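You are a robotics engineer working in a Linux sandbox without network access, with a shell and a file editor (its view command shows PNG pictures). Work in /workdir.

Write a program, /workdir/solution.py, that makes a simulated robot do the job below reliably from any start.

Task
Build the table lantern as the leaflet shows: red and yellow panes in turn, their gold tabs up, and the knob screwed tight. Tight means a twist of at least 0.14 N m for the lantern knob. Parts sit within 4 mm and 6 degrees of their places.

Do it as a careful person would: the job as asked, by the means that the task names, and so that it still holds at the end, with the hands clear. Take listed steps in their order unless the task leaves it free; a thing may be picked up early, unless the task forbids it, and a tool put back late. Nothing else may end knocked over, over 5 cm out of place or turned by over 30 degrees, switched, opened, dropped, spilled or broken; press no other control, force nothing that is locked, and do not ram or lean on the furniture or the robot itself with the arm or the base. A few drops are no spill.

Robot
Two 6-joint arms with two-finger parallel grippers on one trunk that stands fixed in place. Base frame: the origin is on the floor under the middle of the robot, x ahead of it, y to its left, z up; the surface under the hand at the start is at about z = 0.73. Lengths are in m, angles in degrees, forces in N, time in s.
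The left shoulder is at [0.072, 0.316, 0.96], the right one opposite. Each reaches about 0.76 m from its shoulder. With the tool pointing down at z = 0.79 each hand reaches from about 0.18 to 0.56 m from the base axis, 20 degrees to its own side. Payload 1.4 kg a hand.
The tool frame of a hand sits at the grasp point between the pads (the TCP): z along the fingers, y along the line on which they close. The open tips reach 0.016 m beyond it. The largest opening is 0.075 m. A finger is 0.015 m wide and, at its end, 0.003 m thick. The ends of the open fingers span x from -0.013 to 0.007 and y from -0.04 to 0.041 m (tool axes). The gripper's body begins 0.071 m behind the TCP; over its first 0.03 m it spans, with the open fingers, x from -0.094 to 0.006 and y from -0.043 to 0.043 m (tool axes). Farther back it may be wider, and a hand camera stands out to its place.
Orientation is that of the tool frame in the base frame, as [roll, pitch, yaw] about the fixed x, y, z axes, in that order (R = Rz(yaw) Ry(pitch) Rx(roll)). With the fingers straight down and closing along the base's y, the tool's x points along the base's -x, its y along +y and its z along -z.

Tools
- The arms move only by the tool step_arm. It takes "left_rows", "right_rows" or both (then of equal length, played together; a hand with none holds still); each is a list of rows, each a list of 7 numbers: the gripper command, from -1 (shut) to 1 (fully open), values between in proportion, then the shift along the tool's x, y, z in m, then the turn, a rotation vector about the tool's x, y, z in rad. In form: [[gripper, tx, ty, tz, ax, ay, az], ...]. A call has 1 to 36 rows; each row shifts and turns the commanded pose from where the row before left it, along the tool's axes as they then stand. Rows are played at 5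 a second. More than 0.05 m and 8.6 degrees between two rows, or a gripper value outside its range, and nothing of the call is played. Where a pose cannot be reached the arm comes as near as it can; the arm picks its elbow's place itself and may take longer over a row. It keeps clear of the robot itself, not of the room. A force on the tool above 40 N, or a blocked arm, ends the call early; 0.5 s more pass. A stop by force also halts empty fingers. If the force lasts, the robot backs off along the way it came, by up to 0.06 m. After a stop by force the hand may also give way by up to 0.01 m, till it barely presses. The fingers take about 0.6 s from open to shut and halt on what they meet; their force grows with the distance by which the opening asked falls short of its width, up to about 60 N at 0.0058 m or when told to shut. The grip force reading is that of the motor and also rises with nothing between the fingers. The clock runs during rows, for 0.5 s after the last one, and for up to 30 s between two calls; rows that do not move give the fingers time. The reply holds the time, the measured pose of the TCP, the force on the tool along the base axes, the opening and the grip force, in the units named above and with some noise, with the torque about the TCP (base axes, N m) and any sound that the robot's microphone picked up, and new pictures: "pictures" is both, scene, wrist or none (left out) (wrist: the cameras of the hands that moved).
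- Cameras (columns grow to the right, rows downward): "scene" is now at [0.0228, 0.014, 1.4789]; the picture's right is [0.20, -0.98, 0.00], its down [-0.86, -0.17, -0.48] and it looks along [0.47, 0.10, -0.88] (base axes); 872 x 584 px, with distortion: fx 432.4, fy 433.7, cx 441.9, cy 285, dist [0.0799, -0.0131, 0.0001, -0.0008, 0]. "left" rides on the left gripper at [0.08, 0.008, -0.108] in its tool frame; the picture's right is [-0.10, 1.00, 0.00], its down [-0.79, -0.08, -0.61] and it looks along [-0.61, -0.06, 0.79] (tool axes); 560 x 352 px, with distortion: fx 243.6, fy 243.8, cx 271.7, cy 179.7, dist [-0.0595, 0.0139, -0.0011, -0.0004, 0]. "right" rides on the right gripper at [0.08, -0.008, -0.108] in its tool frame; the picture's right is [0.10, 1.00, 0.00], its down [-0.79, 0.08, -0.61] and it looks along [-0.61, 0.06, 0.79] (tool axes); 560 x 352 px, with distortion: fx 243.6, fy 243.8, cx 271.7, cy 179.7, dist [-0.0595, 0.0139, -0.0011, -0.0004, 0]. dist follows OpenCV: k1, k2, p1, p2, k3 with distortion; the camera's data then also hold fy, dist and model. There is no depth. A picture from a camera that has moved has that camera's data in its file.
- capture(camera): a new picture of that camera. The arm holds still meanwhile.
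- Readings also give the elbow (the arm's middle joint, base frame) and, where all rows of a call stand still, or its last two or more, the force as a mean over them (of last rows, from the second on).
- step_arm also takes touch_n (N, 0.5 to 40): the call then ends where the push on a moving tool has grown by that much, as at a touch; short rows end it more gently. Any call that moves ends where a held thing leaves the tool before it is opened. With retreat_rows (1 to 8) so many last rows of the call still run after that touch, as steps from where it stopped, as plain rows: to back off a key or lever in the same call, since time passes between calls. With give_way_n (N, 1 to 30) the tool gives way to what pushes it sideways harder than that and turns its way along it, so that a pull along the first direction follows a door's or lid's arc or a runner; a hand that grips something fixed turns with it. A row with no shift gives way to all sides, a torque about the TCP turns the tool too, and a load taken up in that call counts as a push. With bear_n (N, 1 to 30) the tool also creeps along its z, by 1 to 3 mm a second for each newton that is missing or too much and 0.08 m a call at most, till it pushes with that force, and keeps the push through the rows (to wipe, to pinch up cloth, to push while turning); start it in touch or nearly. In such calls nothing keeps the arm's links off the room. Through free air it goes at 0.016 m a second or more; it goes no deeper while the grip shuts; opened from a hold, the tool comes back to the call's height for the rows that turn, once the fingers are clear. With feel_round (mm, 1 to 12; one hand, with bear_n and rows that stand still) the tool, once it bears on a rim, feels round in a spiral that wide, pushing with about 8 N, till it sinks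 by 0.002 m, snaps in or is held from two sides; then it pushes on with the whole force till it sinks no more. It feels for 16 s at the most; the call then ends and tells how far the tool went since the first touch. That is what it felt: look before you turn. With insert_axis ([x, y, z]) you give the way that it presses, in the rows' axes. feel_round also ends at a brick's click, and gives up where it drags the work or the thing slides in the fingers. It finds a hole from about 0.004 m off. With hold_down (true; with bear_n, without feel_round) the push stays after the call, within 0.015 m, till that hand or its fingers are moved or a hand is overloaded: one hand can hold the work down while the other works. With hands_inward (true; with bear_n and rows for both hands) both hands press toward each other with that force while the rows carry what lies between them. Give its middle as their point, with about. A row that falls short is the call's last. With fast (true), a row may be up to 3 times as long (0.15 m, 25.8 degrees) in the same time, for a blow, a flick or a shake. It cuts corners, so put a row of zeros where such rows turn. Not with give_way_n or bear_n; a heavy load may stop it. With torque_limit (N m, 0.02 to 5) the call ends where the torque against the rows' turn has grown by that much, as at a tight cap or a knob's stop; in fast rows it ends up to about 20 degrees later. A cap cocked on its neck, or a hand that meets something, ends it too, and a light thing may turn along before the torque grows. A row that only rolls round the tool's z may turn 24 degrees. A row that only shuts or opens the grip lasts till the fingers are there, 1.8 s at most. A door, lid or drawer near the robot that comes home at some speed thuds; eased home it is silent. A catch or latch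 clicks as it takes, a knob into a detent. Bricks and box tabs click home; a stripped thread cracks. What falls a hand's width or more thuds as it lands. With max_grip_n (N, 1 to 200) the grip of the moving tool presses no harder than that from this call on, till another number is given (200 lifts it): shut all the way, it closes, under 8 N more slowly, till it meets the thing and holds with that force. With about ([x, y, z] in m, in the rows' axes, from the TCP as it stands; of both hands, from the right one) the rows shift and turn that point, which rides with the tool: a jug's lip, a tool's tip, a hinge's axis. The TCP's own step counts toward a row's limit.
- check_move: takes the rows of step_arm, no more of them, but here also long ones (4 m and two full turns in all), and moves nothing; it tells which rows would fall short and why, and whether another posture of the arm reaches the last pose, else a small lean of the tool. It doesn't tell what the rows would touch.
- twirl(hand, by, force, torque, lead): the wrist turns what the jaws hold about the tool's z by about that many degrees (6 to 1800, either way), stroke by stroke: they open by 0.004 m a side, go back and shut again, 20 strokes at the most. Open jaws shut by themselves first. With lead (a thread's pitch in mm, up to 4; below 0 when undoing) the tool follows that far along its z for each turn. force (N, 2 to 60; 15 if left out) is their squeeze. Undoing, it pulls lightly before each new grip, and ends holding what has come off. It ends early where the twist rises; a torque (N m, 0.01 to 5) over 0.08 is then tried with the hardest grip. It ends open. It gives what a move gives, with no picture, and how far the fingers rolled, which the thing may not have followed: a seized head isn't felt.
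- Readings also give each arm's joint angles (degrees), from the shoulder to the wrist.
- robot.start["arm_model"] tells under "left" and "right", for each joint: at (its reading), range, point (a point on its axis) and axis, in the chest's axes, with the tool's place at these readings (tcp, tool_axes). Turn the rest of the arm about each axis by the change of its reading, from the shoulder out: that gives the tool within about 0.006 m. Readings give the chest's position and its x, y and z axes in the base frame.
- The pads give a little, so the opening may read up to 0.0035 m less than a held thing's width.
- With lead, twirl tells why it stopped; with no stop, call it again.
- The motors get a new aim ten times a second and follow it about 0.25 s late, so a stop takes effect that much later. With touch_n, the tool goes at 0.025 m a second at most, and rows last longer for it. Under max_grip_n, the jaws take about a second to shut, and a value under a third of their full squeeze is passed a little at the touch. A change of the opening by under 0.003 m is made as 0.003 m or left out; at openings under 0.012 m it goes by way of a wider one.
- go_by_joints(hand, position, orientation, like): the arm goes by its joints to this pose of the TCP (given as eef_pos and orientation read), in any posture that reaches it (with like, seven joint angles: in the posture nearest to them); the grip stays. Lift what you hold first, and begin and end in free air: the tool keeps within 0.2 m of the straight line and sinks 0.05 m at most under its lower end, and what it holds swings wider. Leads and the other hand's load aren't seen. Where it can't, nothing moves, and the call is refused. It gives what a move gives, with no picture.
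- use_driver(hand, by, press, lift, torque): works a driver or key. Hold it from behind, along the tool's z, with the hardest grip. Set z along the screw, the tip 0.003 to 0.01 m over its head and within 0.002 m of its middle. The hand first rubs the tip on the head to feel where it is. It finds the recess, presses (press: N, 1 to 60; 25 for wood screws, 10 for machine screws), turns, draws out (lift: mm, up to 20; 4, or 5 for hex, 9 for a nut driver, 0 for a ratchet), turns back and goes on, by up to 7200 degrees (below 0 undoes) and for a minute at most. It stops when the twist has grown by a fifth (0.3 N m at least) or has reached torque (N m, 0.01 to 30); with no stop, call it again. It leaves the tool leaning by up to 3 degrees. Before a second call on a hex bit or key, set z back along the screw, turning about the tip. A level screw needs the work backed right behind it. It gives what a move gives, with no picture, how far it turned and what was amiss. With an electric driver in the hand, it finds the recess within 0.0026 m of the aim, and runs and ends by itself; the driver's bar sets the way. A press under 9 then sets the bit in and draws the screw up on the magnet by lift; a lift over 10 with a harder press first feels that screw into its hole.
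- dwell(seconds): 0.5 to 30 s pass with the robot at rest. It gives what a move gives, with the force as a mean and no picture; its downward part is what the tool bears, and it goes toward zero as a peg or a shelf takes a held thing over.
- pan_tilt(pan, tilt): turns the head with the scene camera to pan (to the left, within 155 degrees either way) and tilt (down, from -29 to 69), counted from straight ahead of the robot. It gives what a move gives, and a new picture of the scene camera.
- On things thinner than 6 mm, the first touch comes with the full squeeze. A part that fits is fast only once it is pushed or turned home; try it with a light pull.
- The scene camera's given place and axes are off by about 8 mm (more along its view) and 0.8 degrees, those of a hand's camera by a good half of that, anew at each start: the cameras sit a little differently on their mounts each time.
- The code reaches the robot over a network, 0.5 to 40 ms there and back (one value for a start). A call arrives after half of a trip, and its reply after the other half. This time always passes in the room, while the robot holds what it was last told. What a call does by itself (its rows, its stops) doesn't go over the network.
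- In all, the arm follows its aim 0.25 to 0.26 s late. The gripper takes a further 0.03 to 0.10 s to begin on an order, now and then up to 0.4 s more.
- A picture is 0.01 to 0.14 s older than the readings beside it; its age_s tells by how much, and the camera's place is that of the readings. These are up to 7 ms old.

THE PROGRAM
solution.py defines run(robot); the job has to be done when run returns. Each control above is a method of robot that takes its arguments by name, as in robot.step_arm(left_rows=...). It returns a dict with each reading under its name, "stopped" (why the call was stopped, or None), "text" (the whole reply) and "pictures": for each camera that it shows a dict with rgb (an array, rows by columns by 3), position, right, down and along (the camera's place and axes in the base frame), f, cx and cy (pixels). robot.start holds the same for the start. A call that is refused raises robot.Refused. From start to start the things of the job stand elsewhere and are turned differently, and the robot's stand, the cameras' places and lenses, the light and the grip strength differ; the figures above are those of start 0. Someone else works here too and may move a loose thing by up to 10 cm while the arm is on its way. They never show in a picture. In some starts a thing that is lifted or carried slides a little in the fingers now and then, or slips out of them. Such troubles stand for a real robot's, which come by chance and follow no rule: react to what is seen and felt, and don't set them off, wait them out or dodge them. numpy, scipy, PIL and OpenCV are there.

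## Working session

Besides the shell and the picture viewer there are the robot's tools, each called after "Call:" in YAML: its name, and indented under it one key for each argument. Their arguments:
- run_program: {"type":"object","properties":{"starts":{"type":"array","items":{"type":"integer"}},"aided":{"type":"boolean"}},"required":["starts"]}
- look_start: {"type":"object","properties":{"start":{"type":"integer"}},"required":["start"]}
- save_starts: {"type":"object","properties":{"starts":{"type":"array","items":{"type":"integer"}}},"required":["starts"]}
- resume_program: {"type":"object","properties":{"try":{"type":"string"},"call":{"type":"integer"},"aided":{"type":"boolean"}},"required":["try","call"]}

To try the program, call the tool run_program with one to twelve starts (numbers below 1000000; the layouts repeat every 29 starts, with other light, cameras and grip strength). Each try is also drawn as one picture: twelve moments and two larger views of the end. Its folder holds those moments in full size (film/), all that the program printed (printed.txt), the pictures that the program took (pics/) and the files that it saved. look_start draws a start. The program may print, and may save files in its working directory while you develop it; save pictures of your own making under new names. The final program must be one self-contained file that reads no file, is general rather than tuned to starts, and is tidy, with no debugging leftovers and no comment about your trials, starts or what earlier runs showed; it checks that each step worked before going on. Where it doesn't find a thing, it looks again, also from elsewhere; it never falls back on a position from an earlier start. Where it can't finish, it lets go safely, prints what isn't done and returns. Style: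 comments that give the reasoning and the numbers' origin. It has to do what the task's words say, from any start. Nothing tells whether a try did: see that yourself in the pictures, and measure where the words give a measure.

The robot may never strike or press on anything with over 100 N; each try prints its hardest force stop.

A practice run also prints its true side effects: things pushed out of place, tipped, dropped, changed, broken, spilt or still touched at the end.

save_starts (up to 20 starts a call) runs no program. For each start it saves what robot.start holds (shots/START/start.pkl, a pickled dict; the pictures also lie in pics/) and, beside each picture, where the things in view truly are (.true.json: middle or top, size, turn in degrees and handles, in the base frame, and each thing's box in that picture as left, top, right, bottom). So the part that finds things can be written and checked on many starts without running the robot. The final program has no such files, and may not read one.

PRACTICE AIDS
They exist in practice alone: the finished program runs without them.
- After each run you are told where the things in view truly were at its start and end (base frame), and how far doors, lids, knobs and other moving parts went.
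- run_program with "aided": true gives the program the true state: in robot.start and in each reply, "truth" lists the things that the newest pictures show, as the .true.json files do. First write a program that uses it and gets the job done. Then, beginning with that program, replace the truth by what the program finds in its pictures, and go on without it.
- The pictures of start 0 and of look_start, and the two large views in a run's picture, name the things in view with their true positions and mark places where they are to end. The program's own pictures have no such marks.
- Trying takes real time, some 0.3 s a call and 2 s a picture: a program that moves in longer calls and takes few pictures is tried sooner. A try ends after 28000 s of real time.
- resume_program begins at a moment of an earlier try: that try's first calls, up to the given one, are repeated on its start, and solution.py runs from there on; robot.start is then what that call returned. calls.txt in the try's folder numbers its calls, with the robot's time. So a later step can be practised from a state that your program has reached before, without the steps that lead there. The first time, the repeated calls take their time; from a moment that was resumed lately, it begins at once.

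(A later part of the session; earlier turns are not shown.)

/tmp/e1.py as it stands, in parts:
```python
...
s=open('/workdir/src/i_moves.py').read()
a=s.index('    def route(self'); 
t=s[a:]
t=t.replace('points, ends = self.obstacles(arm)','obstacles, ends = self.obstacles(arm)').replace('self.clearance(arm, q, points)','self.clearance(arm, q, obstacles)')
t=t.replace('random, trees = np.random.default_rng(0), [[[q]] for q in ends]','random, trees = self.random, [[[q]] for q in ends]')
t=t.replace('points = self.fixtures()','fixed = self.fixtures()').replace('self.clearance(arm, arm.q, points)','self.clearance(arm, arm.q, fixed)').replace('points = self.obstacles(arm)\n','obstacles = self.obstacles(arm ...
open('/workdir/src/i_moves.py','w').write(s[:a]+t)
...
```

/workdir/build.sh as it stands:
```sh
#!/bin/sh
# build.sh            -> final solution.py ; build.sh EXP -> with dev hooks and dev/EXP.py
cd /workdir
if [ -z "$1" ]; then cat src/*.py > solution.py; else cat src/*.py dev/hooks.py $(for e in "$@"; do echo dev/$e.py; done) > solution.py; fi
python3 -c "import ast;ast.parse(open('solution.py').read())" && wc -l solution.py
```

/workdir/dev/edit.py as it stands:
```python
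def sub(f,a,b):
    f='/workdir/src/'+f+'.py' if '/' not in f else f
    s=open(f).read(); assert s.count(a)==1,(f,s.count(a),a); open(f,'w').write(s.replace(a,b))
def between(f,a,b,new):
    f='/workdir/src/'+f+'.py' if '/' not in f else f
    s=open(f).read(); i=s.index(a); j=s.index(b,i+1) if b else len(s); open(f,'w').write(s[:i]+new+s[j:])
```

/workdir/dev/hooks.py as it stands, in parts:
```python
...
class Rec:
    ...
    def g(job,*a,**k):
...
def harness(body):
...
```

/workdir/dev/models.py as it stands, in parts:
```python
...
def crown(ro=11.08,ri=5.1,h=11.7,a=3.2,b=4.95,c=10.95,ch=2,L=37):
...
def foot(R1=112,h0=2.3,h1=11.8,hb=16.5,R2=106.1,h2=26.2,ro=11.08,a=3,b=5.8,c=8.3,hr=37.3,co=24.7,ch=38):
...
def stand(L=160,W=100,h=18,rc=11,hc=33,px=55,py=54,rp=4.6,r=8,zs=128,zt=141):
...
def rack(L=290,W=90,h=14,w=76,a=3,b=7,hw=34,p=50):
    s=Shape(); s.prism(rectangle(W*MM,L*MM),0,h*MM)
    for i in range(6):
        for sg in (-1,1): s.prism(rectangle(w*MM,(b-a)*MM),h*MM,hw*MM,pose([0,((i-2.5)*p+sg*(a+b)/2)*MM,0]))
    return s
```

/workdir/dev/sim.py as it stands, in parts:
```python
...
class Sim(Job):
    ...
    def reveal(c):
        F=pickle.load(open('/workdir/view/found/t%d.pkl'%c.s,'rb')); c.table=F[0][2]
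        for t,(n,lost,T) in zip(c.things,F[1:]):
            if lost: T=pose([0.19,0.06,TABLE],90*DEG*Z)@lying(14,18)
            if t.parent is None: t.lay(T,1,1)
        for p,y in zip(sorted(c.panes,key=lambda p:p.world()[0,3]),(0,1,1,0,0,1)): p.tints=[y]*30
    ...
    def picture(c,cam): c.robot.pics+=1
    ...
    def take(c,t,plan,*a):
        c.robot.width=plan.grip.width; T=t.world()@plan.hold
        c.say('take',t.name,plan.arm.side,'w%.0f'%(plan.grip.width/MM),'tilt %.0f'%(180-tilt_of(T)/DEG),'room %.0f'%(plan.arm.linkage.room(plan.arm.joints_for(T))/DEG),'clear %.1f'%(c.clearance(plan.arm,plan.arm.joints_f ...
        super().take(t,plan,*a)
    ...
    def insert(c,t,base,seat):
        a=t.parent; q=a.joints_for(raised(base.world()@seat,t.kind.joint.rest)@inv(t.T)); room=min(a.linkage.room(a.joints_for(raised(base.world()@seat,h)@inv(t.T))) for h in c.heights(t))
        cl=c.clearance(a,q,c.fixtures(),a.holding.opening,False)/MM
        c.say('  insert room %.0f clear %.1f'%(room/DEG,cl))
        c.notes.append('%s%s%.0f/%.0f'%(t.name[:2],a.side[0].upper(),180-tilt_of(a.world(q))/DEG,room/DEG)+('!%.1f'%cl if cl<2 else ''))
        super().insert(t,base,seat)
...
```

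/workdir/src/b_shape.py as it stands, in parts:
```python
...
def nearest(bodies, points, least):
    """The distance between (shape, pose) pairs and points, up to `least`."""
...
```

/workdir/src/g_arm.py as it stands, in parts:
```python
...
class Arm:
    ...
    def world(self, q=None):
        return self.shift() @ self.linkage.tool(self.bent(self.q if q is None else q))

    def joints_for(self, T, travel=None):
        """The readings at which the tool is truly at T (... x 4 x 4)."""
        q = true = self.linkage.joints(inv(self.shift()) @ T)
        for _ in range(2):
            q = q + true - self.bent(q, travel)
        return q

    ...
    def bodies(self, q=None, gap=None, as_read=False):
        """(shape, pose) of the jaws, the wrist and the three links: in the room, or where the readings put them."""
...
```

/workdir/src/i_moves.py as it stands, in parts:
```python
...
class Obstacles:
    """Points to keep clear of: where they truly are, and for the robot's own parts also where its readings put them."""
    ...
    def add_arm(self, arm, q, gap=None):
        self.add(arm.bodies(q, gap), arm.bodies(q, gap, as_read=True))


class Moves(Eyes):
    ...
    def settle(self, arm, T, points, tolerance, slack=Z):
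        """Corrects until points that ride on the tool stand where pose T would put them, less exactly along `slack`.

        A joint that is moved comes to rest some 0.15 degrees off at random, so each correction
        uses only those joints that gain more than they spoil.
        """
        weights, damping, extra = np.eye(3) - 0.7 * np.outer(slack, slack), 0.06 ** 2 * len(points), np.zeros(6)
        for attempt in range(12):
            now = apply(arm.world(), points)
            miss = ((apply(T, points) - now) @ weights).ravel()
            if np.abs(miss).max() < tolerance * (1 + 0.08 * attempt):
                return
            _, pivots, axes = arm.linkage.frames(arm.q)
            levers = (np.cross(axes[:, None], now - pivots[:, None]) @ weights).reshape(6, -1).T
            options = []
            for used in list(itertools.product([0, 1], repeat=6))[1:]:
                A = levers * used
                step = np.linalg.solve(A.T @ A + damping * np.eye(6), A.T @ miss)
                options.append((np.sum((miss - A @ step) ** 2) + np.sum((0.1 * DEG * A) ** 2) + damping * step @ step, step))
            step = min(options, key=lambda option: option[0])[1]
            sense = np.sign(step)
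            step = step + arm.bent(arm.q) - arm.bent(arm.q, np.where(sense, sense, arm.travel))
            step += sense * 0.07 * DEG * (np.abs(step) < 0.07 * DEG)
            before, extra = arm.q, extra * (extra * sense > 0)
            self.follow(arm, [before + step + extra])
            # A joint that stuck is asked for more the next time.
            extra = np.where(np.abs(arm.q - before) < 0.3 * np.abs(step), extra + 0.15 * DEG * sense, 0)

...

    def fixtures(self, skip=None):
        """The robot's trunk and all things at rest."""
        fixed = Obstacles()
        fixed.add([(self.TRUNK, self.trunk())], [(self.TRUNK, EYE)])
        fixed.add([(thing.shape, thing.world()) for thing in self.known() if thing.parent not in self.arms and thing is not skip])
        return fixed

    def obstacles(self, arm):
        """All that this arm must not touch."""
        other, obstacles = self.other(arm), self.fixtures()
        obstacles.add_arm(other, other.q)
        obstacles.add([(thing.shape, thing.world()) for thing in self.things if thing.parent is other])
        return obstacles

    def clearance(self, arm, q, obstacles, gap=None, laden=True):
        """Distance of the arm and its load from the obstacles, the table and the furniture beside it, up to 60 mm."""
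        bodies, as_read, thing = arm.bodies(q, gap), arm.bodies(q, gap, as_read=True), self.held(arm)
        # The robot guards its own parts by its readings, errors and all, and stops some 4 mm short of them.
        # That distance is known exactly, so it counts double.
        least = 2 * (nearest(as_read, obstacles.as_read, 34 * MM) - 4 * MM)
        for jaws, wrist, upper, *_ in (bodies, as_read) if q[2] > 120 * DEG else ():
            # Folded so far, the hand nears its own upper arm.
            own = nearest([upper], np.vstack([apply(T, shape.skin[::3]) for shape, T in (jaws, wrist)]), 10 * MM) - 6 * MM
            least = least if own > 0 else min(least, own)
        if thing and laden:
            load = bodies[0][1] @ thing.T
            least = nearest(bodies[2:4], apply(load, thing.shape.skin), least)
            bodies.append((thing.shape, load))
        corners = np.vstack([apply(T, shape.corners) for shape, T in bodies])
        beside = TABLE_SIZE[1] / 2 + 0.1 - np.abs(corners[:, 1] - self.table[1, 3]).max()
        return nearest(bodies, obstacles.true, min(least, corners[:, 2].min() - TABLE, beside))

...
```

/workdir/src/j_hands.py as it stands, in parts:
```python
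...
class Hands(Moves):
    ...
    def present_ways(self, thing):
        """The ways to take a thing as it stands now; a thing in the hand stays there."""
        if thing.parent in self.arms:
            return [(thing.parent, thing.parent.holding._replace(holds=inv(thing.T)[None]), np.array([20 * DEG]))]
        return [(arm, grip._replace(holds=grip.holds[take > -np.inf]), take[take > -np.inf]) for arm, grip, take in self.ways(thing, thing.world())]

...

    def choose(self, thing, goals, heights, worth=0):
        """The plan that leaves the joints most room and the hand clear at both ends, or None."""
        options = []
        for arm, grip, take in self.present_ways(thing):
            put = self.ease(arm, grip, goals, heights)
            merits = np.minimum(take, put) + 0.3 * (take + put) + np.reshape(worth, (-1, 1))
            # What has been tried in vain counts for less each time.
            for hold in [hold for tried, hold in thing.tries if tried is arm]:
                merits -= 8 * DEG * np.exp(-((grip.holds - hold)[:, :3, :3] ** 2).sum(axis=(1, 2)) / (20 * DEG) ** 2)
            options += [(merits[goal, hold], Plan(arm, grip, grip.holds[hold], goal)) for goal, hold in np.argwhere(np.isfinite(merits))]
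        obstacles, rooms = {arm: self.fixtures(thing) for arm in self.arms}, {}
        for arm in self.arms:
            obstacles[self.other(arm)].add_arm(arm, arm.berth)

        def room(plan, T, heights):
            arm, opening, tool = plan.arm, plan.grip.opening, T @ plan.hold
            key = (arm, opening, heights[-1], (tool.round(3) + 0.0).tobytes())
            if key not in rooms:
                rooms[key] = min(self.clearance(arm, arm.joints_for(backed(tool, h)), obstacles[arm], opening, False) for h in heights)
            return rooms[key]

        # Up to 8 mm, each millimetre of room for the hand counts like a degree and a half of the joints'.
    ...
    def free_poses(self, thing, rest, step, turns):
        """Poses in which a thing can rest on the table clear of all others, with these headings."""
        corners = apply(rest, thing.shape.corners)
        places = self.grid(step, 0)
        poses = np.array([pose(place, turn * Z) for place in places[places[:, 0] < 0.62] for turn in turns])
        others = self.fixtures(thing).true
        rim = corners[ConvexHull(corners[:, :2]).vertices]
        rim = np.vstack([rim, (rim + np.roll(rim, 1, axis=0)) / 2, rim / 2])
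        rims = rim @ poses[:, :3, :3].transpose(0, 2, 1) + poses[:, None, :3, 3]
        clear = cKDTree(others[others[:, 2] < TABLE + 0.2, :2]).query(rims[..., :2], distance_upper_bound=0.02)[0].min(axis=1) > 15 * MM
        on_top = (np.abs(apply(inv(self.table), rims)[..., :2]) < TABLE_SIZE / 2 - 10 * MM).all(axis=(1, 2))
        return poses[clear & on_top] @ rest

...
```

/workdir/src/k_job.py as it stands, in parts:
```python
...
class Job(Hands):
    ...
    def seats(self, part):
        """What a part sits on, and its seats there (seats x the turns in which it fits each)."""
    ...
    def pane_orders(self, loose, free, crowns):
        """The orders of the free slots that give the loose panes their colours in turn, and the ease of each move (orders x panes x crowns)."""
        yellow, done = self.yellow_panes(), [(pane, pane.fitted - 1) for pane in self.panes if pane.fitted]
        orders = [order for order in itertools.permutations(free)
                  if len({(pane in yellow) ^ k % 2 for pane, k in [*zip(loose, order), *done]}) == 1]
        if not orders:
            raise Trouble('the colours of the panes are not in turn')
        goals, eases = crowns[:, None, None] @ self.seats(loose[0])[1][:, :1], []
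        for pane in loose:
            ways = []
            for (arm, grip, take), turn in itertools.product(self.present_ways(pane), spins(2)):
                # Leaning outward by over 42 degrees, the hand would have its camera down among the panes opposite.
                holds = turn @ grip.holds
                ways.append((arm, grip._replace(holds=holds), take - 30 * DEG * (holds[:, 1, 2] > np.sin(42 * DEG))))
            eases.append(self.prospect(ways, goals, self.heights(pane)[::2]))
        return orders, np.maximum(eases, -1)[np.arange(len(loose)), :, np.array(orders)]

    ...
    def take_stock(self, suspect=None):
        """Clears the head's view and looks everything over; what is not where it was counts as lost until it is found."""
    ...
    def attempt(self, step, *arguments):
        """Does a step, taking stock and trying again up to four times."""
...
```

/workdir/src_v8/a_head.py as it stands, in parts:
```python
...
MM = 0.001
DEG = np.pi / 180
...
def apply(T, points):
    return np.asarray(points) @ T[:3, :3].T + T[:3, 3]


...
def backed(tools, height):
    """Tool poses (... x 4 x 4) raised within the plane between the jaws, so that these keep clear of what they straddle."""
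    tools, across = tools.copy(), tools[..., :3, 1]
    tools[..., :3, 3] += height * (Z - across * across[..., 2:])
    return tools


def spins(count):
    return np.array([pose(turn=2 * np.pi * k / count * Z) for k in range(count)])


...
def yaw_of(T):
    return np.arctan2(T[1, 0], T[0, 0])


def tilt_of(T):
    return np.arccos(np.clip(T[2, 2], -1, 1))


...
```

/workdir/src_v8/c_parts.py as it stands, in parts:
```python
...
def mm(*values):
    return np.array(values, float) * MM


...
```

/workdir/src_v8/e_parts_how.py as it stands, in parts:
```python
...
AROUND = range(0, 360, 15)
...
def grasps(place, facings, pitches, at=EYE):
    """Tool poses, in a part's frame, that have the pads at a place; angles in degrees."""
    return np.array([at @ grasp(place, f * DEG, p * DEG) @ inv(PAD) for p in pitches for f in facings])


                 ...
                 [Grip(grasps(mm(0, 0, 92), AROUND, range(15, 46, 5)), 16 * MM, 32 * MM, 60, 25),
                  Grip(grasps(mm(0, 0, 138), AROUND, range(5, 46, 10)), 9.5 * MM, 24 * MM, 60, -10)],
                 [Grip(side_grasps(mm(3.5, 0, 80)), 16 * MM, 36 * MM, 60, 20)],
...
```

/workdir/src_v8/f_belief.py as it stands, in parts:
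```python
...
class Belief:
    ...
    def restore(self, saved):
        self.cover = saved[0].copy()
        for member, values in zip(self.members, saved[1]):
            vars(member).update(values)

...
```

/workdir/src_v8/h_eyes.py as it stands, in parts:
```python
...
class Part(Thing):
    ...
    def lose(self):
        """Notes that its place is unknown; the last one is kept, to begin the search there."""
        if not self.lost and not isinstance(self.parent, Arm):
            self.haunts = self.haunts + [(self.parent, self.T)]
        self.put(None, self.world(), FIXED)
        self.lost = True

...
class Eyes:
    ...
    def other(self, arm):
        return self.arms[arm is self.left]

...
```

```bash
cd /workdir; export OMP_NUM_THREADS=1 OPENBLAS_NUM_THREADS=1; cat > /tmp/t1.py <<'EOF'
import sys; sys.path.insert(0,'/workdir/dev')
from sim import *
c=Sim(6); c.reveal()
print('stand',c.stand.world()[:3,3],yaw_of(c.stand.world())/DEG)
posts=sorted(c.posts,key=lambda p:np.linalg.norm(p.world()[:2,3]-c.left.linkage.base[:2]))
for p in posts: print(p.world()[:3,3])
p=posts[0]
for o in posts[1:]: o.lose()
for arm,grip,take in c.present_ways(p):
    print(arm.side,grip.width,len(take))
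    rows=[]
    for hold,e in zip(grip.holds,take):
        r=[]
        for h in np.linspace(0,p.kind.rise,3):
            q=arm.joints_for(backed(p.world()@hold,h)); B=arm.bodies(q,grip.opening); R=arm.bodies(q,grip.opening,True); f=c.fixtures(p)
            own=[nearest([b[2]],np.vstack([apply(T,s.skin[::3]) for s,T in b[:2]]),0.05) for b in (B,R)]
            o=c.other(arm); ob=Obstacles(); ob.add_arm(o,o.berth)
            r.append([nearest(B,f.true,.06),nearest(R,f.as_read,.06),*own,nearest(B,ob.true,.06),nearest(R,ob.as_read,.06)])
        r=np.min(r,axis=0)/MM; rows.append((min(r[0],2*(r[1]-4),r[2]-6,r[3]-6,r[4],2*(r[5]-4)),r.round(),round(e/DEG),(q/DEG).round(),round(180-tilt_of(hold)/DEG)))
    for r in sorted(rows,key=lambda r:-r[0])[:6]: print('  ',*r)
EOF
ERR=2 python3 /tmp/t1.py
```

```text
stand [0.2388 0.3429 0.73  ] -8.231599812759795
[0.1805 0.3241 0.75  ]
[0.1883 0.3775 0.75  ]
[0.235  0.3162 0.75  ]
[0.2427 0.3697 0.75  ]
[0.2894 0.3083 0.75  ]
[0.2971 0.3618 0.75  ]
left 0.016 78
   -19.404964956745445 [ -6.  -4. -13. -12.  60.  60.] 11 [ 17. -45. 149.  59.  14.  35.] 20
   -19.98942645872183 [ -6.  -6. -10. -14.  60.  60.] 12 [ 12. -40. 147.  59.  10.  31.] 15
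   -20.45884537387225 [-5. -6. -7. -4. 60. 60.] 12 [ 12. -39. 146.  61.  13.  46.] 15
   -20.55341974482775 [-6. -6. -4.  3. 60. 60.] 14 [ 10. -35. 145.  67. -14. -90.] 15
   -20.586008716218522 [-6. -6. -6. -1. 60. 60.] 15 [  2. -34. 145.  69. -19. -98.] 20
   -20.596593611887013 [ -5.  -6. -12.  -9.  60.  60.] 14 [ 27. -39. 147.  66.  26.  77.] 25
left 0.0095 62
   -2.1916708747965075 [ 2.  9.  4.  7. 60. 60.] 13 [ 21. -31. 133.  72.  -2. -49.] 5
   -4.962306359509188 [ 3.  6.  1.  5. 60. 60.] 13 [  2. -31. 133.  72.   4.  37.] 5
   -7.437395033783227 [ 3.  9. -1.  3. 60. 60.] 12 [ 23. -32. 134.  74.  -3. -62.] 5
   -7.758045287242958 [ 2.  3. -2.  2. 60. 60.] -4 [ 26. -30. 133.  84.  24. 108.] 25
   -8.103771419101168 [ 2.  7. -2.  5. 60. 60.] 13 [ 18. -30. 133.  71.  -2. -36.] 5
   -9.055721873508638 [ 2.  4. -3.  4. 60. 60.] 12 [ -0. -32. 134.  73.   5.  50.] 5
right 0.016 4
   -19.476137668644927 [-8. -4. 50. 50. -5. -6.] 5 [ 77.  57.  41.  36. -15. -11.] 45
   -28.26394269119306 [-13. -10.  50.  50. -11. -10.] 7 [79. 54. 46. 32. -2.  1.] 45
   -40.896516081034626 [ -9.  -9.  50.  50. -17. -16.] 6 [82. 56. 43. 34. 10. 14.] 45
   -57.18486332808601 [ -9.  -9.  50.  50. -21. -25.] 0 [84. 63. 28. 46. 22. 27.] 45
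right 0.0095 2
   -15.688527810325986 [ 2. 19. 50. 50. -3. -4.] -8 [79. 57. 29. 45. -2.  1.] 45
   -35.10399122220781 [  1.  19.  50.  50. -11. -14.] -10 [82. 61. 23. 49. 10. 14.] 45
```

```bash
cd /workdir; ls shots/6/pics; ls runs | grep -E "start(6|35|64|93)$"
```

```text
000_left.json
000_left.png
000_left.true.json
000_right.json
000_right.png
000_right.true.json
000_scene.json
000_scene.png
000_scene.true.json
025_start6
032_start35
033_start64
034_start93
```

```bash
cd /workdir; export OMP_NUM_THREADS=1 OPENBLAS_NUM_THREADS=1; cat /tmp/s1.txt /tmp/s2.txt | grep -v "^Trouble" | tail -n +8 | cut -c1-260; grep -h "> take post" runs/025_start6/dev.txt runs/032_start35/dev.txt runs/033_start64/dev.txt runs/034_start93/dev.txt | head -30; grep -h "TROUBLE" runs/025_start6/dev.txt runs/032_start35/dev.txt runs/033_start64/dev.txt runs/034_start93/dev.txt | cut -c1-200
```

```text
7 [29. 12.] sim 566 cpu 58 calls 260 pics 209 foot[419  27] conv 8.3 caR25/26 poL25/16 poL25/17 poL25/25 poL25/26 poL25/33 poL25/33 crR20/23 paL25/14 paL25/14 paL45/14 paL40/12 paL45/16 GAVE UP a step failed five times ['fit 1 x pane', 'fit 1 x roof', 'fit 1 x
6 [16.  9.] sim 328 cpu 120 calls 142 pics 112 foot[354 145] conv 13.0 [knob->[ 276 -120]] caR25/18 poL5/20 poL25/33 poL25/34 poL25/39 poL25/39 GAVE UP a step failed five times ['fit 1 x post', 'fit 1 x crown', 'fit 6 x pane', 'fit 1 x roof', 'fit 1 x knob', '
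15 [19. 26.] sim 766 cpu 68 calls 352 pics 262 foot[352 121] conv 2.6 best 10.4 of 292 [foot->[357 118]] caR35/27 poL25/28 poL25/30 poL25/32 poL25/37 poL25/39 poL25/39 crL20/34 paL25/15 paL25/17 paL30/17 paL30/18 paL40/22 paL50/23 roR35/17 knR75/36 screwL 17
16 [22. 26.] sim 743 cpu 67 calls 342 pics 254 foot[403  32] conv 7.6 caR25/25 poL25/18 poL25/20 poL25/26 poL25/28 poL25/34 poL25/35 crR20/23 paL30/19 paL35/13 paL45/13 paL25/15 paL40/14 paL25/19 roR35/21 knR60/33 screwL 17
17 [18.  6.] sim 765 cpu 69 calls 344 pics 254 foot[357  70] conv 13.1 caR25/26 poL25/26 poL25/27 poL25/31 poL25/33 poL25/38 poL25/39 crR20/24 paL35/20 paL25/15 paL30/18 paL40/18 paL25/15 paL30/14 roR35/22 (blind) (blind) knR55/18 screwL 17
18 [27. 26.] sim 786 cpu 81 calls 357 pics 262 foot[497  -6] conv -10.0 best 12.2 of 958 [foot->[437  36]] caR25/23 poL25/16 poL25/17 poL25/25 poL25/26 poL25/33 poL25/33 crR20/20 paL50/17 paL30/17 paL30/17 paL45/16 paL25/17 paL45/16 roR40/23 knR55/29 screwL 14
19 [24. 13.] sim 804 cpu 81 calls 359 pics 262 foot[405 -30] conv -3.0 best 12.2 of 326 [foot->[388 -23]] caR25/31 poL25/16 (blind) poR25/32 poL25/25 poL25/26 poL25/33 poL25/33 crR20/28 paL50/17 paL30/17 paL30/17 paL45/16 paL25/16 paL45/15 roR40/28 knR45/19 sc
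20 [26. 22.] sim 774 cpu 68 calls 356 pics 262 foot[361 -39] conv 2.8 best 14.3 of 528 [foot->[365 -25]] caR25/32 poL25/16 poL25/17 poL25/25 poL25/26 poL25/33 poL25/33 crR20/29 paL30/17 paL40/13 paL50/13 paL30/17 paL45/16 paL25/15 roR25/22 knR45/18 screwR 16
[90 270s]   > take post0 plan(right w10)
[125 327s]   > take post1 plan(left w10)
[135 359s]   > take post4 plan(left w16)
[168 405s]   > take post2 plan(left w16)
[182 450s]   > take post2 plan(left w16)
[213 564s]   > take post1 plan(left w10)
[81 239s]   > take post0 plan(right w10)
[94 267s]   > take post0 plan(right w10)
[129 340s]   > take post1 plan(left w10)
[162 391s]   > take post2 plan(left w16)
[194 433s]   > take post3 plan(left w16)
[232 496s]   > take post4 plan(left w16)
[264 542s]   > take post5 plan(left w16)
[19 81s] TROUBLE in shunt no hand can handle the knob where it is
[27 110s] TROUBLE in shunt no hand can handle the knob where it is
[35 139s] TROUBLE in shunt no hand can handle the knob where it is
[43 168s] TROUBLE in shunt no hand can handle the knob where it is
[51 197s] TROUBLE in shunt no hand can handle the knob where it is
[37 154s] TROUBLE in put_down the knob is not where it was
[128 332s] TROUBLE in take the stand is not where it was
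[170 411s] TROUBLE in take the stand is not where it was
[185 455s] TROUBLE in take the post is not where it was
[248 615s] TROUBLE in add_one the post does not show from near
[286 733s] TROUBLE in add_one the post is nowhere to be seen
[325 856s] TROUBLE in add_one the post is nowhere to be seen
[364 978s] TROUBLE in add_one the post is nowhere to be seen
[403 1101s] TROUBLE in add_one the post is nowhere to be seen
[87 250s] TROUBLE in take the right arm fell short
```

```bash
cd /workdir; export OMP_NUM_THREADS=1 OPENBLAS_NUM_THREADS=1; tail -n +8 /tmp/s1.txt | cut -c1-260; tail -n +13 /tmp/s2.txt | cut -c1-260; ps aux | grep sim.py | head
```

```text
Trouble: no hand can handle the pane where it is
Trouble: no hand can handle the pane where it is
Trouble: no hand can handle the pane where it is
Trouble: no hand can handle the pane where it is
Trouble: no hand can handle the pane where it is
7 [29. 12.] sim 566 cpu 58 calls 260 pics 209 foot[419  27] conv 8.3 caR25/26 poL25/16 poL25/17 poL25/25 poL25/26 poL25/33 poL25/33 crR20/23 paL25/14 paL25/14 paL45/14 paL40/12 paL45/16 GAVE UP a step failed five times ['fit 1 x pane', 'fit 1 x roof', 'fit 1 x
agent    13926  0.0  0.0   4320  2596 ?        S    04:23   0:00 grep sim.py
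```

```bash
cd /workdir; export OMP_NUM_THREADS=1 OPENBLAS_NUM_THREADS=1; pkill -f sim.py; cat > /tmp/t1.py <<'EOF'
import sys; sys.path.insert(0,'/workdir/dev')
from sim import *
c=Sim(7); c.reveal()
print('rack',c.rack.world()[:3,3],yaw_of(c.rack.world())/DEG)
posts=sorted(c.panes,key=lambda p:np.linalg.norm(p.world()[:2,3]-c.left.linkage.base[:2]))
for p in posts: print(p.world()[:3,3])
for p in posts[:1]+posts[-1:]:
  for o in posts: o.lost=o is not p
  for arm,grip,take in c.present_ways(p):
    print(arm.side,grip.width,len(take))
    rows=[]
    for hold,e in zip(grip.holds,take):
        r=[]
        for h in np.linspace(0,p.kind.rise,3):
            q=arm.joints_for(backed(p.world()@hold,h)); B=arm.bodies(q,grip.opening); R=arm.bodies(q,grip.opening,True); f=c.fixtures(p)
            own=[nearest([b[2]],np.vstack([apply(T,s.skin[::3]) for s,T in b[:2]]),0.05) for b in (B,R)]
            o=c.other(arm); ob=Obstacles(); ob.add_arm(o,o.berth)
            r.append([nearest(B,f.true,.06),nearest(R,f.as_read,.06),*own,nearest(B,ob.true,.06),nearest(R,ob.as_read,.06)])
        r=np.min(r,axis=0)/MM; rows.append((round(min(r[0],2*(r[1]-4),r[2]-6,r[3]-6,r[4],2*(r[5]-4))),r.round(),round(e/DEG),(q/DEG).round(),round(180-tilt_of(hold)/DEG)))
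    for r in sorted(rows,key=lambda r:-r[0])[:4]: print('  ',*r)
EOF
ERR=1 python3 /tmp/t1.py; grep -h "> take pane\|TROUBLE" runs/036_start65/dev.txt | cut -c1-200
```

```text
rack [0.3736 0.4212 0.73  ] -64.9003405367977
[0.2604 0.3681 0.744 ]
[0.3057 0.3893 0.744 ]
[0.3509 0.4106 0.744 ]
[0.3962 0.4318 0.744 ]
[0.4415 0.453  0.744 ]
[0.4868 0.4742 0.744 ]
left 0.005 21
   44 [46. 45. 50. 50. 60. 60.] 14 [  4.  -8. 124.  64.  -6.  67.] 5
   43 [43. 42. 50. 50. 60. 60.] 12 [  7. -10. 124.  64.  -1.  71.] 0
   42 [42. 43. 50. 50. 60. 60.] 10 [  10.   -9.  123.   71.  -25. -108.] 25
   42 [42. 41. 50. 50. 60. 60.] 13 [ 36.  -9. 125.  69.  33. 102.] 35
left 0.06 9
   -3 [32. 32.  3.  9. 60. 60.] 17 [ 18. -22. 133.  48.  -4.  -8.] 20
   -15 [30. 29. -9. -3. 60. 60.] 18 [ 18. -28. 137.  44.  -5.  -8.] 25
   -19 [ 28.  28. -13.  -6.  60.  60.] 16 [ 17. -33. 141.  41.  -6.  -8.] 30
   -22 [ 27.  26. -16. -10.  60.  60.] 15 [ 16. -38. 145.  37.  -7.  -9.] 35
right 0.005 0
right 0.06 0
left 0.005 18
   27 [27. 26. 50. 50. 60. 60.] 3 [ 14.  50.  46.  83. -11.  77.] 10
   27 [27. 26. 50. 50. 60. 60.] 7 [ 32.  46.  52.  80.   9. -84.] 10
   27 [27. 26. 50. 50. 60. 60.] 2 [15. 49. 47. 82. -6. 79.] 5
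   27 [27. 26. 50. 50. 60. 60.] 5 [ 30.  46.  52.  80.   4. -86.] 5
left 0.06 9
   40 [40. 38. 50. 50. 60. 60.] 10 [ 21.   7. 129. -18.  -5.  -3.] 60
   39 [39. 37. 50. 50. 60. 60.] 12 [ 22.  10. 117.   0.  -4.  -3.] 50
   39 [39. 38. 50. 50. 60. 60.] 11 [ 22.   8. 123.  -9.  -5.  -3.] 55
   37 [37. 35. 50. 50. 60. 60.] 13 [ 22.  13. 111.   9.  -4.  -3.] 45
right 0.005 0
right 0.06 0
[301 486s]   > take pane0 plan(left w5)
[338 539s]   > take pane1 plan(left w5)
[374 603s]   > take pane2 plan(left w5)
[412 669s]   > take pane3 plan(left w60)
[451 734s]   > take pane4 plan(left w60)
[487 790s]   > take pane5 plan(left w60)
```

```bash
cd /workdir/dev && python3 - <<'EOF'
from edit import *
sub('i_moves','10 * MM) - 6 * MM\n','10 * MM) - 3 * MM\n')
between('j_hands','    def choose(self','        options = []','''    def berthed(self, arm, obstacles):
        """Adds the other arm to the obstacles, as far out of the way as it can get."""
        obstacles.add_arm(self.other(arm), self.other(arm).berth)
        return obstacles

    def choose(self, thing, goals, heights, worth=0):
        """The plan that leaves the joints most room and the hand clear at both ends, or None."""
''')
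EOF
cd ..; git -C /workdir status 2>/dev/null | head -1; cat > /tmp/t3.py <<'EOF'
import sys; sys.path.insert(0,'/workdir/dev')
import sim
from sim import *
for seed in range(1,25):
    sim.ERR=seed; c=Sim(6); c.reveal()
    posts=sorted(c.posts,key=lambda p:np.linalg.norm(p.world()[:2,3]-c.left.linkage.base[:2]))
    p=posts[0]
    for o in posts[1:]: o.lose()
    best=[]
    for arm,grip,take in c.present_ways(p):
        f=c.berthed(arm,c.fixtures(p))
        best.append(max([min(c.clearance(arm,arm.joints_for(backed(p.world()@hold,h)),f,grip.opening) for h in np.linspace(0,p.kind.rise,3)) for hold in grip.holds],default=-.099)/MM)
    print(seed,np.round(best,1))
EOF
export OMP_NUM_THREADS=1 OPENBLAS_NUM_THREADS=1; python3 /tmp/t3.py
```

```text
1 [ -3.6   6.9 -14.9   3.9]
2 [-16.7   2.4 -19.5 -15.7]
3 [-12.2   9.7 -31.8 -99. ]
4 [ -3.8   9.6 -19.7 -99. ]
5 [ -9.6   6.3 -10.3 -12.6]
6 [-13.9   6.3 -32.9 -26.2]
7 [-12.9  10.2 -18.6  -3.4]
8 [-12.3   8.  -22.7 -20.2]
9 [ -4.2   5.1 -12.3  -2.1]
10 [-13.4   6.7 -37.8 -34. ]
11 [-13.7   5.2 -21.3 -10.3]
12 [-16.1  -1.9 -22.5 -99. ]
13 [-19.1 -10.  -23.  -12.4]
14 [-14.3   5.1 -24.7 -22.2]
15 [-13.8   6.7 -19.5 -14.5]
16 [-12.3  11.6  -7.7  -8.2]
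17 [-15.4   5.5 -16.8  -4.3]
18 [-14.9   2.8 -14.9  -8.5]
19 [-5.4 12.3 -2.7  6.8]
20 [-11.   10.8 -25.2 -23. ]
21 [-16.    0.4 -26.3 -18.5]
22 [-15.8   5.  -23.7 -13.2]
23 [-11.1   4.9 -29.3 -99. ]
24 [-17.5  -3.5 -15.7  -9.4]
```

```bash
cd /workdir; cat > /tmp/t3.py <<'EOF'
import sys; sys.path.insert(0,'/workdir/dev')
import sim
from sim import *
for seed in (2,12,13,21,24):
    sim.ERR=seed; c=Sim(6); c.reveal()
    posts=sorted(c.posts,key=lambda p:np.linalg.norm(p.world()[:2,3]-c.left.linkage.base[:2]))
    p=posts[0]; arm=c.left
    f=c.berthed(arm,c.fixtures(p)); rows=[]
    for pitch in range(-10,26,5):
      for facing in AROUND:
        hold=grasps(mm(0,0,138),[facing],[pitch])[0]
        qs=[arm.joints_for(backed(p.world()@hold,h)) for h in mm(0,20,40,70)]
        if min(arm.linkage.room(q) for q in qs)<2*DEG: continue
        r=np.array([c.clearance(arm,q,f,0.024) for q in qs])/MM
        rows.append((r[:3].min().round(1),r.round(1),pitch,facing,(qs[0]/DEG).round()))
    print(seed)
    for r in sorted(rows,key=lambda r:-r[0])[:4]: print('  ',*r)
EOF
export OMP_NUM_THREADS=1 OPENBLAS_NUM_THREADS=1; python3 /tmp/t3.py; grep -n "def stand_shape" -B3 -A16 src/c_parts.py; grep -n "def post_shape" -A14 src/c_parts.py; grep -n "^COLLARS\|^BAYS" src/c_parts.py
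```

```text
2
   3.1 [ 3.1 14.4 39.8 32.1] 0 75 [ 25. -25. 147.  56.   1. -45.]
   3.1 [ 3.1 19.1 40.9 31.4] 0 90 [ 28. -27. 148.  57.   1. -57.]
   2.6 [ 2.6 15.9 39.6 33.7] -5 75 [ 29. -20. 145.  57.   4. -41.]
   2.6 [ 2.6 17.7 40.9 32.5] -5 90 [ 33. -23. 147.  57.   5. -52.]
12
   9.2 [ 9.2 27.7 40.9 34.1] -10 90 [ 39. -20. 144.  67.   9. -40.]
   8.9 [ 8.9 27.8 39.2 35.7] -10 75 [ 34. -16. 142.  66.   7. -30.]
   8.0 [ 8.  29.  39.5 33.4] -5 75 [ 31. -21. 143.  65.   5. -33.]
   7.4 [ 7.4 30.5 39.8 32. ] 0 75 [ 28. -26. 145.  65.   2. -37.]
13
   -8.2 [-8.2 22.6 30.7 30.6] -10 90 [ 41. -20. 146.  63.   5. -43.]
   -8.8 [-8.8 23.1 29.2 28.8] -5 90 [ 37. -25. 147.  62.   2. -47.]
   -9.3 [-9.3 24.5 28.5 28.4] 0 75 [ 29. -27. 147.  61.  -1. -40.]
   -9.6 [-9.6 22.2 34.5 31.9] -10 330 [ -5. -17. 144.  62.  -7.  29.]
21
   4.1 [ 4.1 26.7 34.5 32.3] -10 330 [ -6. -14. 140.  64.  -6.  31.]
   3.4 [ 3.4 27.8 33.4 29.9] -5 330 [ -4. -19. 142.  63.  -3.  34.]
   3.0 [ 3.  26.1 37.3 28.6] -10 300 [-16. -22. 145.  64.  -8.  51.]
   2.5 [ 2.5 27.9 32.3 28.4] 0 330 [ -1. -24. 144.  62.  -1.  37.]
24
   -3.4 [-3.4 26.3 28.7 28.6] 0 90 [ 31. -29. 147.  62.   0. -48.]
   -3.5 [-3.5 23.8 28.  28.2] 5 75 [ 23. -31. 147.  61.  -3. -41.]
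   -3.9 [-3.9 26.3 29.  29.1] 0 75 [ 28. -27. 146.  61.   0. -36.]
   -4.8 [-4.8 26.3 32.3 29.5] 0 330 [ -1. -26. 145.  61.   1.  40.]
67-    return shape
68-
69-
70:def stand_shape():
71-    shape = Shape()
72-    shape.prism(rectangle(150 * MM, 95 * MM), 0, 17 * MM)
73-    for at in COLLARS:
74-        shape.lathe(mm((10.7, -3), (10.7, 14)), at)
75-        shape.circle(10.7 * MM, 14 * MM, at)
76-    return shape
77-
78-
79-def pane_shape():
80-    shape = Shape()
81-    shape.prism(rectangle(59.6 * MM, 5 * MM), 0, PANE)
82-    for y in (-2.5, 2.5):
83-        shape.loop(mm((-26.3, y, 14.5), (26.3, y, 14.5), (26.3, y, 124.5), (-26.3, y, 124.5)), face=np.sign(y) * Y)
84-        for z in (144.3, 150.7):
85-            shape.line(mm(-16, y, z), mm(16, y, z), face=np.sign(y) * Y)
86-    return shape
60:def post_shape():
61-    shape = Shape()
62-    for radius, low, high in [(4.5, 1, 13), (7.5, 13, 22), (7.5, 42, 99), (7.5, 119, 128), (4.5, 128, 140)]:
63-        shape.lathe(mm((radius, low), (radius, high)))
64-    for radius, z in mm((3.8, 0), (7.5, 13), (7.5, 128), (3.8, 141)):
65-        shape.circle(radius, z)
66-    shape.prism(polygon(6.5 * MM, 8), 13 * MM, 128 * MM, edges=False)
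67-    return shape
68-
69-
70-def stand_shape():
71-    shape = Shape()
72-    shape.prism(rectangle(150 * MM, 95 * MM), 0, 17 * MM)
73-    for at in COLLARS:
74-        shape.lathe(mm((10.7, -3), (10.7, 14)), at)
12:COLLARS = [pose(np.array([55 * i, 27 * j, 20]) * MM) for i in (-1, 0, 1) for j in (-1, 1)]
13:BAYS = [pose(np.array([0, 50 * i - 125, 14]) * MM) for i in range(6)]
```

```bash
cd /workdir/dev && python3 - <<'EOF'
from edit import *
between('j_hands','    def berthed(self','    def choose(self','''    def confines(self, arm, thing=None):
        """What an arm has to keep clear of when it handles a thing, with the other arm folded away; with no thing, the robot alone."""
        obstacles, other = self.fixtures([thing] if thing else self.things), self.other(arm)
        obstacles.add_arm(other, other.berth)
        return obstacles

''')
sub('j_hands','''        obstacles, rooms = {arm: self.fixtures(thing) for arm in self.arms}, {}
        for arm in self.arms:
            obstacles[self.other(arm)].add_arm(arm, arm.berth)
''','''        obstacles, rooms = {arm: self.confines(arm, [thing]) for arm in self.arms}, {}
''')
between('j_hands','    def confines(self','    def choose(self','''    def confines(self, arm, skip):
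        """What an arm has to keep clear of at best, that is with the other arm folded away."""
        obstacles, other = self.fixtures(skip), self.other(arm)
        obstacles.add_arm(other, other.berth)
        return obstacles

    def roomy_ways(self, thing):
        """The present ways to take a thing, less those that would bring the arm up against the robot itself."""
        for arm, grip, take in self.present_ways(thing):
            robot = self.confines(arm, self.things)
            rooms = [self.clearance(arm, arm.joints_for(thing.world() @ hold), robot, grip.opening, False) for hold in grip.holds]
            yield arm, grip, np.where(np.array(rooms) > 1 * MM, take, -np.inf)

''')
sub('j_hands','self.fixtures(thing).true','self.fixtures([thing]).true')
sub('i_moves','def fixtures(self, skip=None):','def fixtures(self, skip=()):')
sub('i_moves','"""The robot\'s trunk and all things at rest."""','"""The robot\'s trunk and all things at rest but those in `skip`."""')
sub('i_moves','and thing is not skip])','and thing not in skip])')
sub('k_job','itertools.product(self.present_ways(pane), spins(2))','itertools.product(self.roomy_ways(pane), spins(2))')
sub('e_parts_how','grasps(mm(0, 0, 138), AROUND, range(5, 46, 10))','grasps(mm(0, 0, 138), AROUND, range(-5, 46, 10))')
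sub('/workdir/dev/sim.py','c.fixtures(t)','c.fixtures([t])')
EOF
cd ..; export OMP_NUM_THREADS=1 OPENBLAS_NUM_THREADS=1
(GUARD=1 ERR=1 python3 dev/sim.py 7 8 9 10 11 12 13 14 > /tmp/s1.txt 2>&1 &) ; GUARD=1 ERR=2 python3 dev/sim.py 6 21 22 23 24 25 26 27 28 > /tmp/s2.txt 2>&1 &
sleep 570; cat /tmp/s1.txt /tmp/s2.txt | cut -c1-300
```

```text
7 [28. 12.] sim 751 cpu 73 calls 339 pics 254 foot[419  27] conv 8.3 caR25/26 poL25/16 poL25/17 poL25/25 poL25/26 poL25/33 poL25/33 crR20/23 paL20/13 paL25/14 paL25/14 paL45/14 paL40/12 paL45/16 roR35/22 knR50/28 screwL 17
8 [16. 26.] sim 730 cpu 63 calls 338 pics 254 foot[470  95] conv 6.0 caL35/32 poL25/15 poL25/20 poL25/21 poL25/29 poL25/30 poL25/34 crR20/5 paL35/16 paL35/18 paL25/15 paL25/17 paL45/14 paL45/15 roR50/19 knR50/18 screwL 17
9 [18. 25.] sim 745 cpu 79 calls 339 pics 254 foot[406   7] conv -10.0 best -10.0 of 311 caL35/32 poL25/14 poL25/16 poL25/23 poL25/26 poL25/32 poL25/33 crR20/23 paL50/7 paL50/13 paL25/12 paL45/15 paL55/18 paL60/29 roR25/15 knR50/28 screwL 15
10 [20. 26.] sim 745 cpu 68 calls 338 pics 254 foot[412  86] conv 11.6 caL25/33 poL25/22 poL25/26 poL25/27 poL25/34 poL25/35 poL25/38 crR20/15 paL30/19 paL25/15 paL35/14 paL25/14 paL35/14 paL45/28 roR35/15 knR55/26 screwL 17
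11 [15. 11.] sim 759 cpu 74 calls 341 pics 254 foot[315  22] conv 14.9 caR25/32 poL25/26 poL25/29 poL25/30 poL25/36 poL25/37 poL25/39 crR20/30 paL30/15 paL30/15 paL25/17 paL25/19 paL30/16 paL25/16 roR25/23 knR50/33 screwL 17
12 [14. 21.] sim 755 cpu 91 calls 338 pics 254 foot[378 -12] conv 6.5 caR25/30 poL25/17 poL25/18 poL25/25 poL25/27 poL25/33 poL25/34 crR20/28 paL30/17 paL35/10 paL50/14 paL30/15 paL45/17 paL30/21 roR35/24 knR75/39 screwR 17
13 [18. 26.] sim 781 cpu 94 calls 350 pics 262 foot[465 -54] conv -10.0 best 6.7 of 579 [foot->[392 -21]] caR30/32 poL25/15 poL25/15 poL25/24 poL25/24 poL25/32 poL25/32 crR20/28 paL30/16 paL50/16 paL50/17 paL25/12 paL45/14 paL40/26 roR25/20 knR65/38 screwR 17
6 [19.  6.] sim 824 cpu 152 calls 360 pics 262 foot[354 145] conv 13.0 [knob->[ 276 -120]] caR25/18 poL5/20 poL5/24 poL25/34 poL25/39 poL25/39 poL25/36 crL20/36 paL25/18 paL25/18 paL20/17 paL20/18 paL25/16 paL25/19 roR40/18 knR90/28 screwL 18
21 [22. 14.] sim 765 cpu 70 calls 344 pics 254 foot[445  81] conv 6.9 caR25/15 poL25/16 poL25/18 poL25/24 poL25/27 poL25/32 poL25/34 crL20/25 paL50/15 paL30/17 paL30/18 paL40/16 paL25/19 paL45/16 roR40/16 knR50/21 screwL 17
22 [16. 26.] sim 726 cpu 62 calls 338 pics 254 foot[446 102] conv 7.7 caL25/29 poL25/17 poL25/21 poL25/23 poL25/30 poL25/32 poL25/35 crR20/7 paL45/17 paL35/17 paL30/19 paL30/16 paL35/16 paL45/16 roR60/25 knR90/33 screwL 15
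23 [16.  6.] sim 767 cpu 83 calls 344 pics 254 foot[401  25] conv 11.0 caR25/26 poL25/19 poL25/22 poL25/25 poL25/31 poL25/34 poL25/36 crR20/24 paL40/15 paL45/17 paL35/17 paL25/15 paL30/17 paL25/18 roR25/16 knR50/29 screwL 17
24 [17. 26.] sim 763 cpu 76 calls 350 pics 262 foot[529 141] conv -10.0 best 12.8 of 387 [foot->[482 164]] caL30/31 poL25/16 poL25/21 poL25/22 poL25/30 poL25/31 poL25/35 crL20/26 paL30/14 paL30/15 paL30/15 paL30/19 paL45/15 paL45/16 roR55/14 knR60/17 screwL 16
25 [23. 10.] sim 763 cpu 85 calls 345 pics 254 foot[411  70] conv 11.6 caR25/21 poL25/21 poL25/21 poL25/29 poL25/29 poL25/36 poL25/36 crR20/19 paL40/16 paL25/14 paL30/21 paL35/14 paL25/18 paL40/17 roR35/17 knR50/25 screwL 17
```

```bash
cd /workdir; export OMP_NUM_THREADS=1 OPENBLAS_NUM_THREADS=1; cat /tmp/s1.txt /tmp/s2.txt | cut -c1-300 | grep -E "^(14|26|27|28|Tr)"; cat > /tmp/t4.py <<'EOF'
import sys; sys.path.insert(0,'/workdir/dev')
import sim
from sim import *
for seed in (0,1,2):
  sim.ERR=seed; c=Sim(9); c.reveal()
  print('rack',c.rack.world()[:3,3],yaw_of(c.rack.world())/DEG)
  for mode in (0,1):
    if mode: c.roomy_ways=c.present_ways
    orders,e=c.pane_orders(c.panes,range(6),(c.foot.world()@c.seats(c.crown)[1][0,0])[None])
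    i=e[:,:,0].min(axis=1).argmax(); print(seed,mode,orders[i],(e[i,:,0]/DEG).round())
  del c.roomy_ways
  for p in c.panes: print(p.world()[:2,3],[(a.side,int(g.width/MM),len(t),int(np.isfinite(t).sum())) for a,g,t in c.roomy_ways(p)])
EOF
python3 /tmp/t4.py
```

```text
rack [0.5982 0.3172 0.73  ] 92.44967599245855
0 0 (2, 1, 5, 4, 0, 3) [  8.   9.   9.   2. -18.  10.]
0 1 (2, 1, 5, 4, 0, 3) [  8.   9.   9.   2. -18.  10.]
[0.7231 0.3225] [('left', 5, 0, 0), ('left', 60, 3, 3), ('right', 5, 0, 0), ('right', 60, 0, 0)]
[0.6732 0.3204] [('left', 5, 0, 0), ('left', 60, 5, 5), ('right', 5, 0, 0), ('right', 60, 0, 0)]
[0.6232 0.3182] [('left', 5, 0, 0), ('left', 60, 7, 7), ('right', 5, 0, 0), ('right', 60, 0, 0)]
[0.5732 0.3161] [('left', 5, 0, 0), ('left', 60, 9, 9), ('right', 5, 0, 0), ('right', 60, 0, 0)]
[0.5233 0.314 ] [('left', 5, 13, 13), ('left', 60, 9, 9), ('right', 5, 0, 0), ('right', 60, 0, 0)]
[0.4733 0.3118] [('left', 5, 23, 23), ('left', 60, 9, 9), ('right', 5, 0, 0), ('right', 60, 0, 0)]
rack [0.5982 0.3172 0.73  ] 92.44967599245855
1 0 (2, 1, 5, 4, 0, 3) [  8.   9.   7. -17. -18.  11.]
1 1 (2, 1, 5, 4, 0, 3) [  8.   9.   7. -17. -18.  11.]
[0.7231 0.3225] [('left', 5, 0, 0), ('left', 60, 3, 3), ('right', 5, 0, 0), ('right', 60, 0, 0)]
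[0.6732 0.3204] [('left', 5, 0, 0), ('left', 60, 5, 5), ('right', 5, 0, 0), ('right', 60, 0, 0)]
[0.6232 0.3182] [('left', 5, 0, 0), ('left', 60, 7, 7), ('right', 5, 0, 0), ('right', 60, 0, 0)]
[0.5732 0.3161] [('left', 5, 0, 0), ('left', 60, 9, 9), ('right', 5, 0, 0), ('right', 60, 0, 0)]
[0.5233 0.314 ] [('left', 5, 7, 7), ('left', 60, 9, 9), ('right', 5, 0, 0), ('right', 60, 0, 0)]
[0.4733 0.3118] [('left', 5, 23, 23), ('left', 60, 9, 9), ('right', 5, 0, 0), ('right', 60, 0, 0)]
rack [0.5982 0.3172 0.73  ] 92.44967599245855
2 0 (2, 1, 5, 4, 0, 3) [  8.  10.   8.  -1. -18.  11.]
2 1 (2, 1, 5, 4, 0, 3) [  8.  10.   8.  -1. -18.  11.]
[0.7231 0.3225] [('left', 5, 0, 0), ('left', 60, 3, 3), ('right', 5, 0, 0), ('right', 60, 0, 0)]
[0.6732 0.3204] [('left', 5, 0, 0), ('left', 60, 5, 5), ('right', 5, 0, 0), ('right', 60, 0, 0)]
[0.6232 0.3182] [('left', 5, 0, 0), ('left', 60, 7, 7), ('right', 5, 0, 0), ('right', 60, 0, 0)]
[0.5732 0.3161] [('left', 5, 0, 0), ('left', 60, 9, 9), ('right', 5, 0, 0), ('right', 60, 0, 0)]
[0.5233 0.314 ] [('left', 5, 11, 11), ('left', 60, 9, 9), ('right', 5, 0, 0), ('right', 60, 0, 0)]
[0.4733 0.3118] [('left', 5, 23, 23), ('left', 60, 9, 9), ('right', 5, 0, 0), ('right', 60, 0, 0)]
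```

```bash
cd /workdir; grep -v "see \|orient" runs/036_start50/dev.txt | awk -F'[][ ]' '$2>=245' | cut -c1-210 | head -60; cat /tmp/s1.txt /tmp/s2.txt | cut -c1-300 | grep -E "^(14|26|27|28|Tr)"
```

```text
[245 411s]   < insert None rel [-0.  -0.   0.1 -0.  -0.1  0. ]
[245 411s] CHECKPOINT 245 cpu 104
[245 411s] > add_one [crown]
[246 411s]   > watch right [436.2  78.2 922.2] 0.4363 1.245 [] []
[247 418s]   < watch True q [ 69. -12.  85.  74.  26.  29.] d 0.48
[247 418s]   > take crown plan(left w22)
[251 429s]     line to [ 321.5 -122.4  773. ] miss [ 1.1  0.2 -0.4  0.  -0.1  0.1] F [ 1. -0.  2.] w 0.0 gap 45.0
[253 431s]     line to [ 321.3 -122.4  748. ] miss [ 1.  -0.5 -0.3 -0.1 -0.1  0. ] F [0. 0. 1.] w 0.0 gap 45.0
[253 431s]     settle [-1.   0.5  0.3] -> [-1.   0.5  0.3] max 1.0 in 0
[255 433s]     shut 60 gap 21.0
[256 437s]     line to [ 322.7 -122.6  798.5] miss [ 0.3 -0.4  2.   0.   0.  -0.1] F [ 0. -1. -3.] w 0.8 gap 21.0
[257 438s] TROUBLE in add_one the left arm fell short
[257 438s] > take_stock None
[257 438s]   > withdraw
[259 440s]     > park right
[260 444s] TROUBLE in park the right arm fell short
[260 444s] > take_stock None
[260 444s]   > withdraw
[262 445s]     > park right
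[263 448s] TROUBLE in park the right arm fell short
[263 448s] > take_stock None
[263 448s]   > withdraw
[265 450s]     > park right
[266 453s] TROUBLE in park the right arm fell short
[266 453s] > take_stock None
[266 453s]   > withdraw
[268 455s]     > park right
[269 458s] TROUBLE in park the right arm fell short
[269 458s] CHECKPOINT 269 cpu 119
[269 458s] > finish
[269 458s]   > shunt crown
[269 458s]     > watch right [ 353.7 -172.8  765. ] 0.4363 1.047 [] []
[270 461s] TROUBLE in watch the right arm fell short
[270 461s] > take_stock None
[270 461s]   > withdraw
[271 461s] REFUSED go_by_joints it found no way there; nothing moved
[271 461s] > take_stock None
[271 461s]   > withdraw
[272 461s] REFUSED go_by_joints it found no way there; nothing moved
[272 461s] > take_stock None
[272 461s]   > withdraw
[273 461s] REFUSED go_by_joints it found no way there; nothing moved
[273 461s] > take_stock None
[273 461s]   > withdraw
[274 461s] REFUSED go_by_joints it found no way there; nothing moved
[274 461s] END real 790 s, cpu 121 s
```

```bash
cd /workdir; cat > dev/res.py <<'EOF'
def body(robot):
    n=int(open('/workdir/dev/res_n').read().split()[1]); name=open('/workdir/dev/res_n').read().split()[0]
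    job=restore(name,n); job.robot=robot; job.random=np.random.default_rng(0)
    for a in job.arms: a.berth=np.array([45 * np.sign(a.linkage.base[1]), -25, 105, 75, 0, 0]) * DEG
    if n==269: job.take_stock()
    while not job.crown.fitted: job.attempt(job.add_one,[job.crown])
    job.attempt(job.finish); job.picture(job.head)
run=harness(body)
EOF
echo "036_start50 269" > dev/res_n; ./build.sh res;  cat /tmp/s1.txt /tmp/s2.txt | cut -c1-300 | grep -E "^(14|26|27|28|Tr)"
```

```text
2489 solution.py
```

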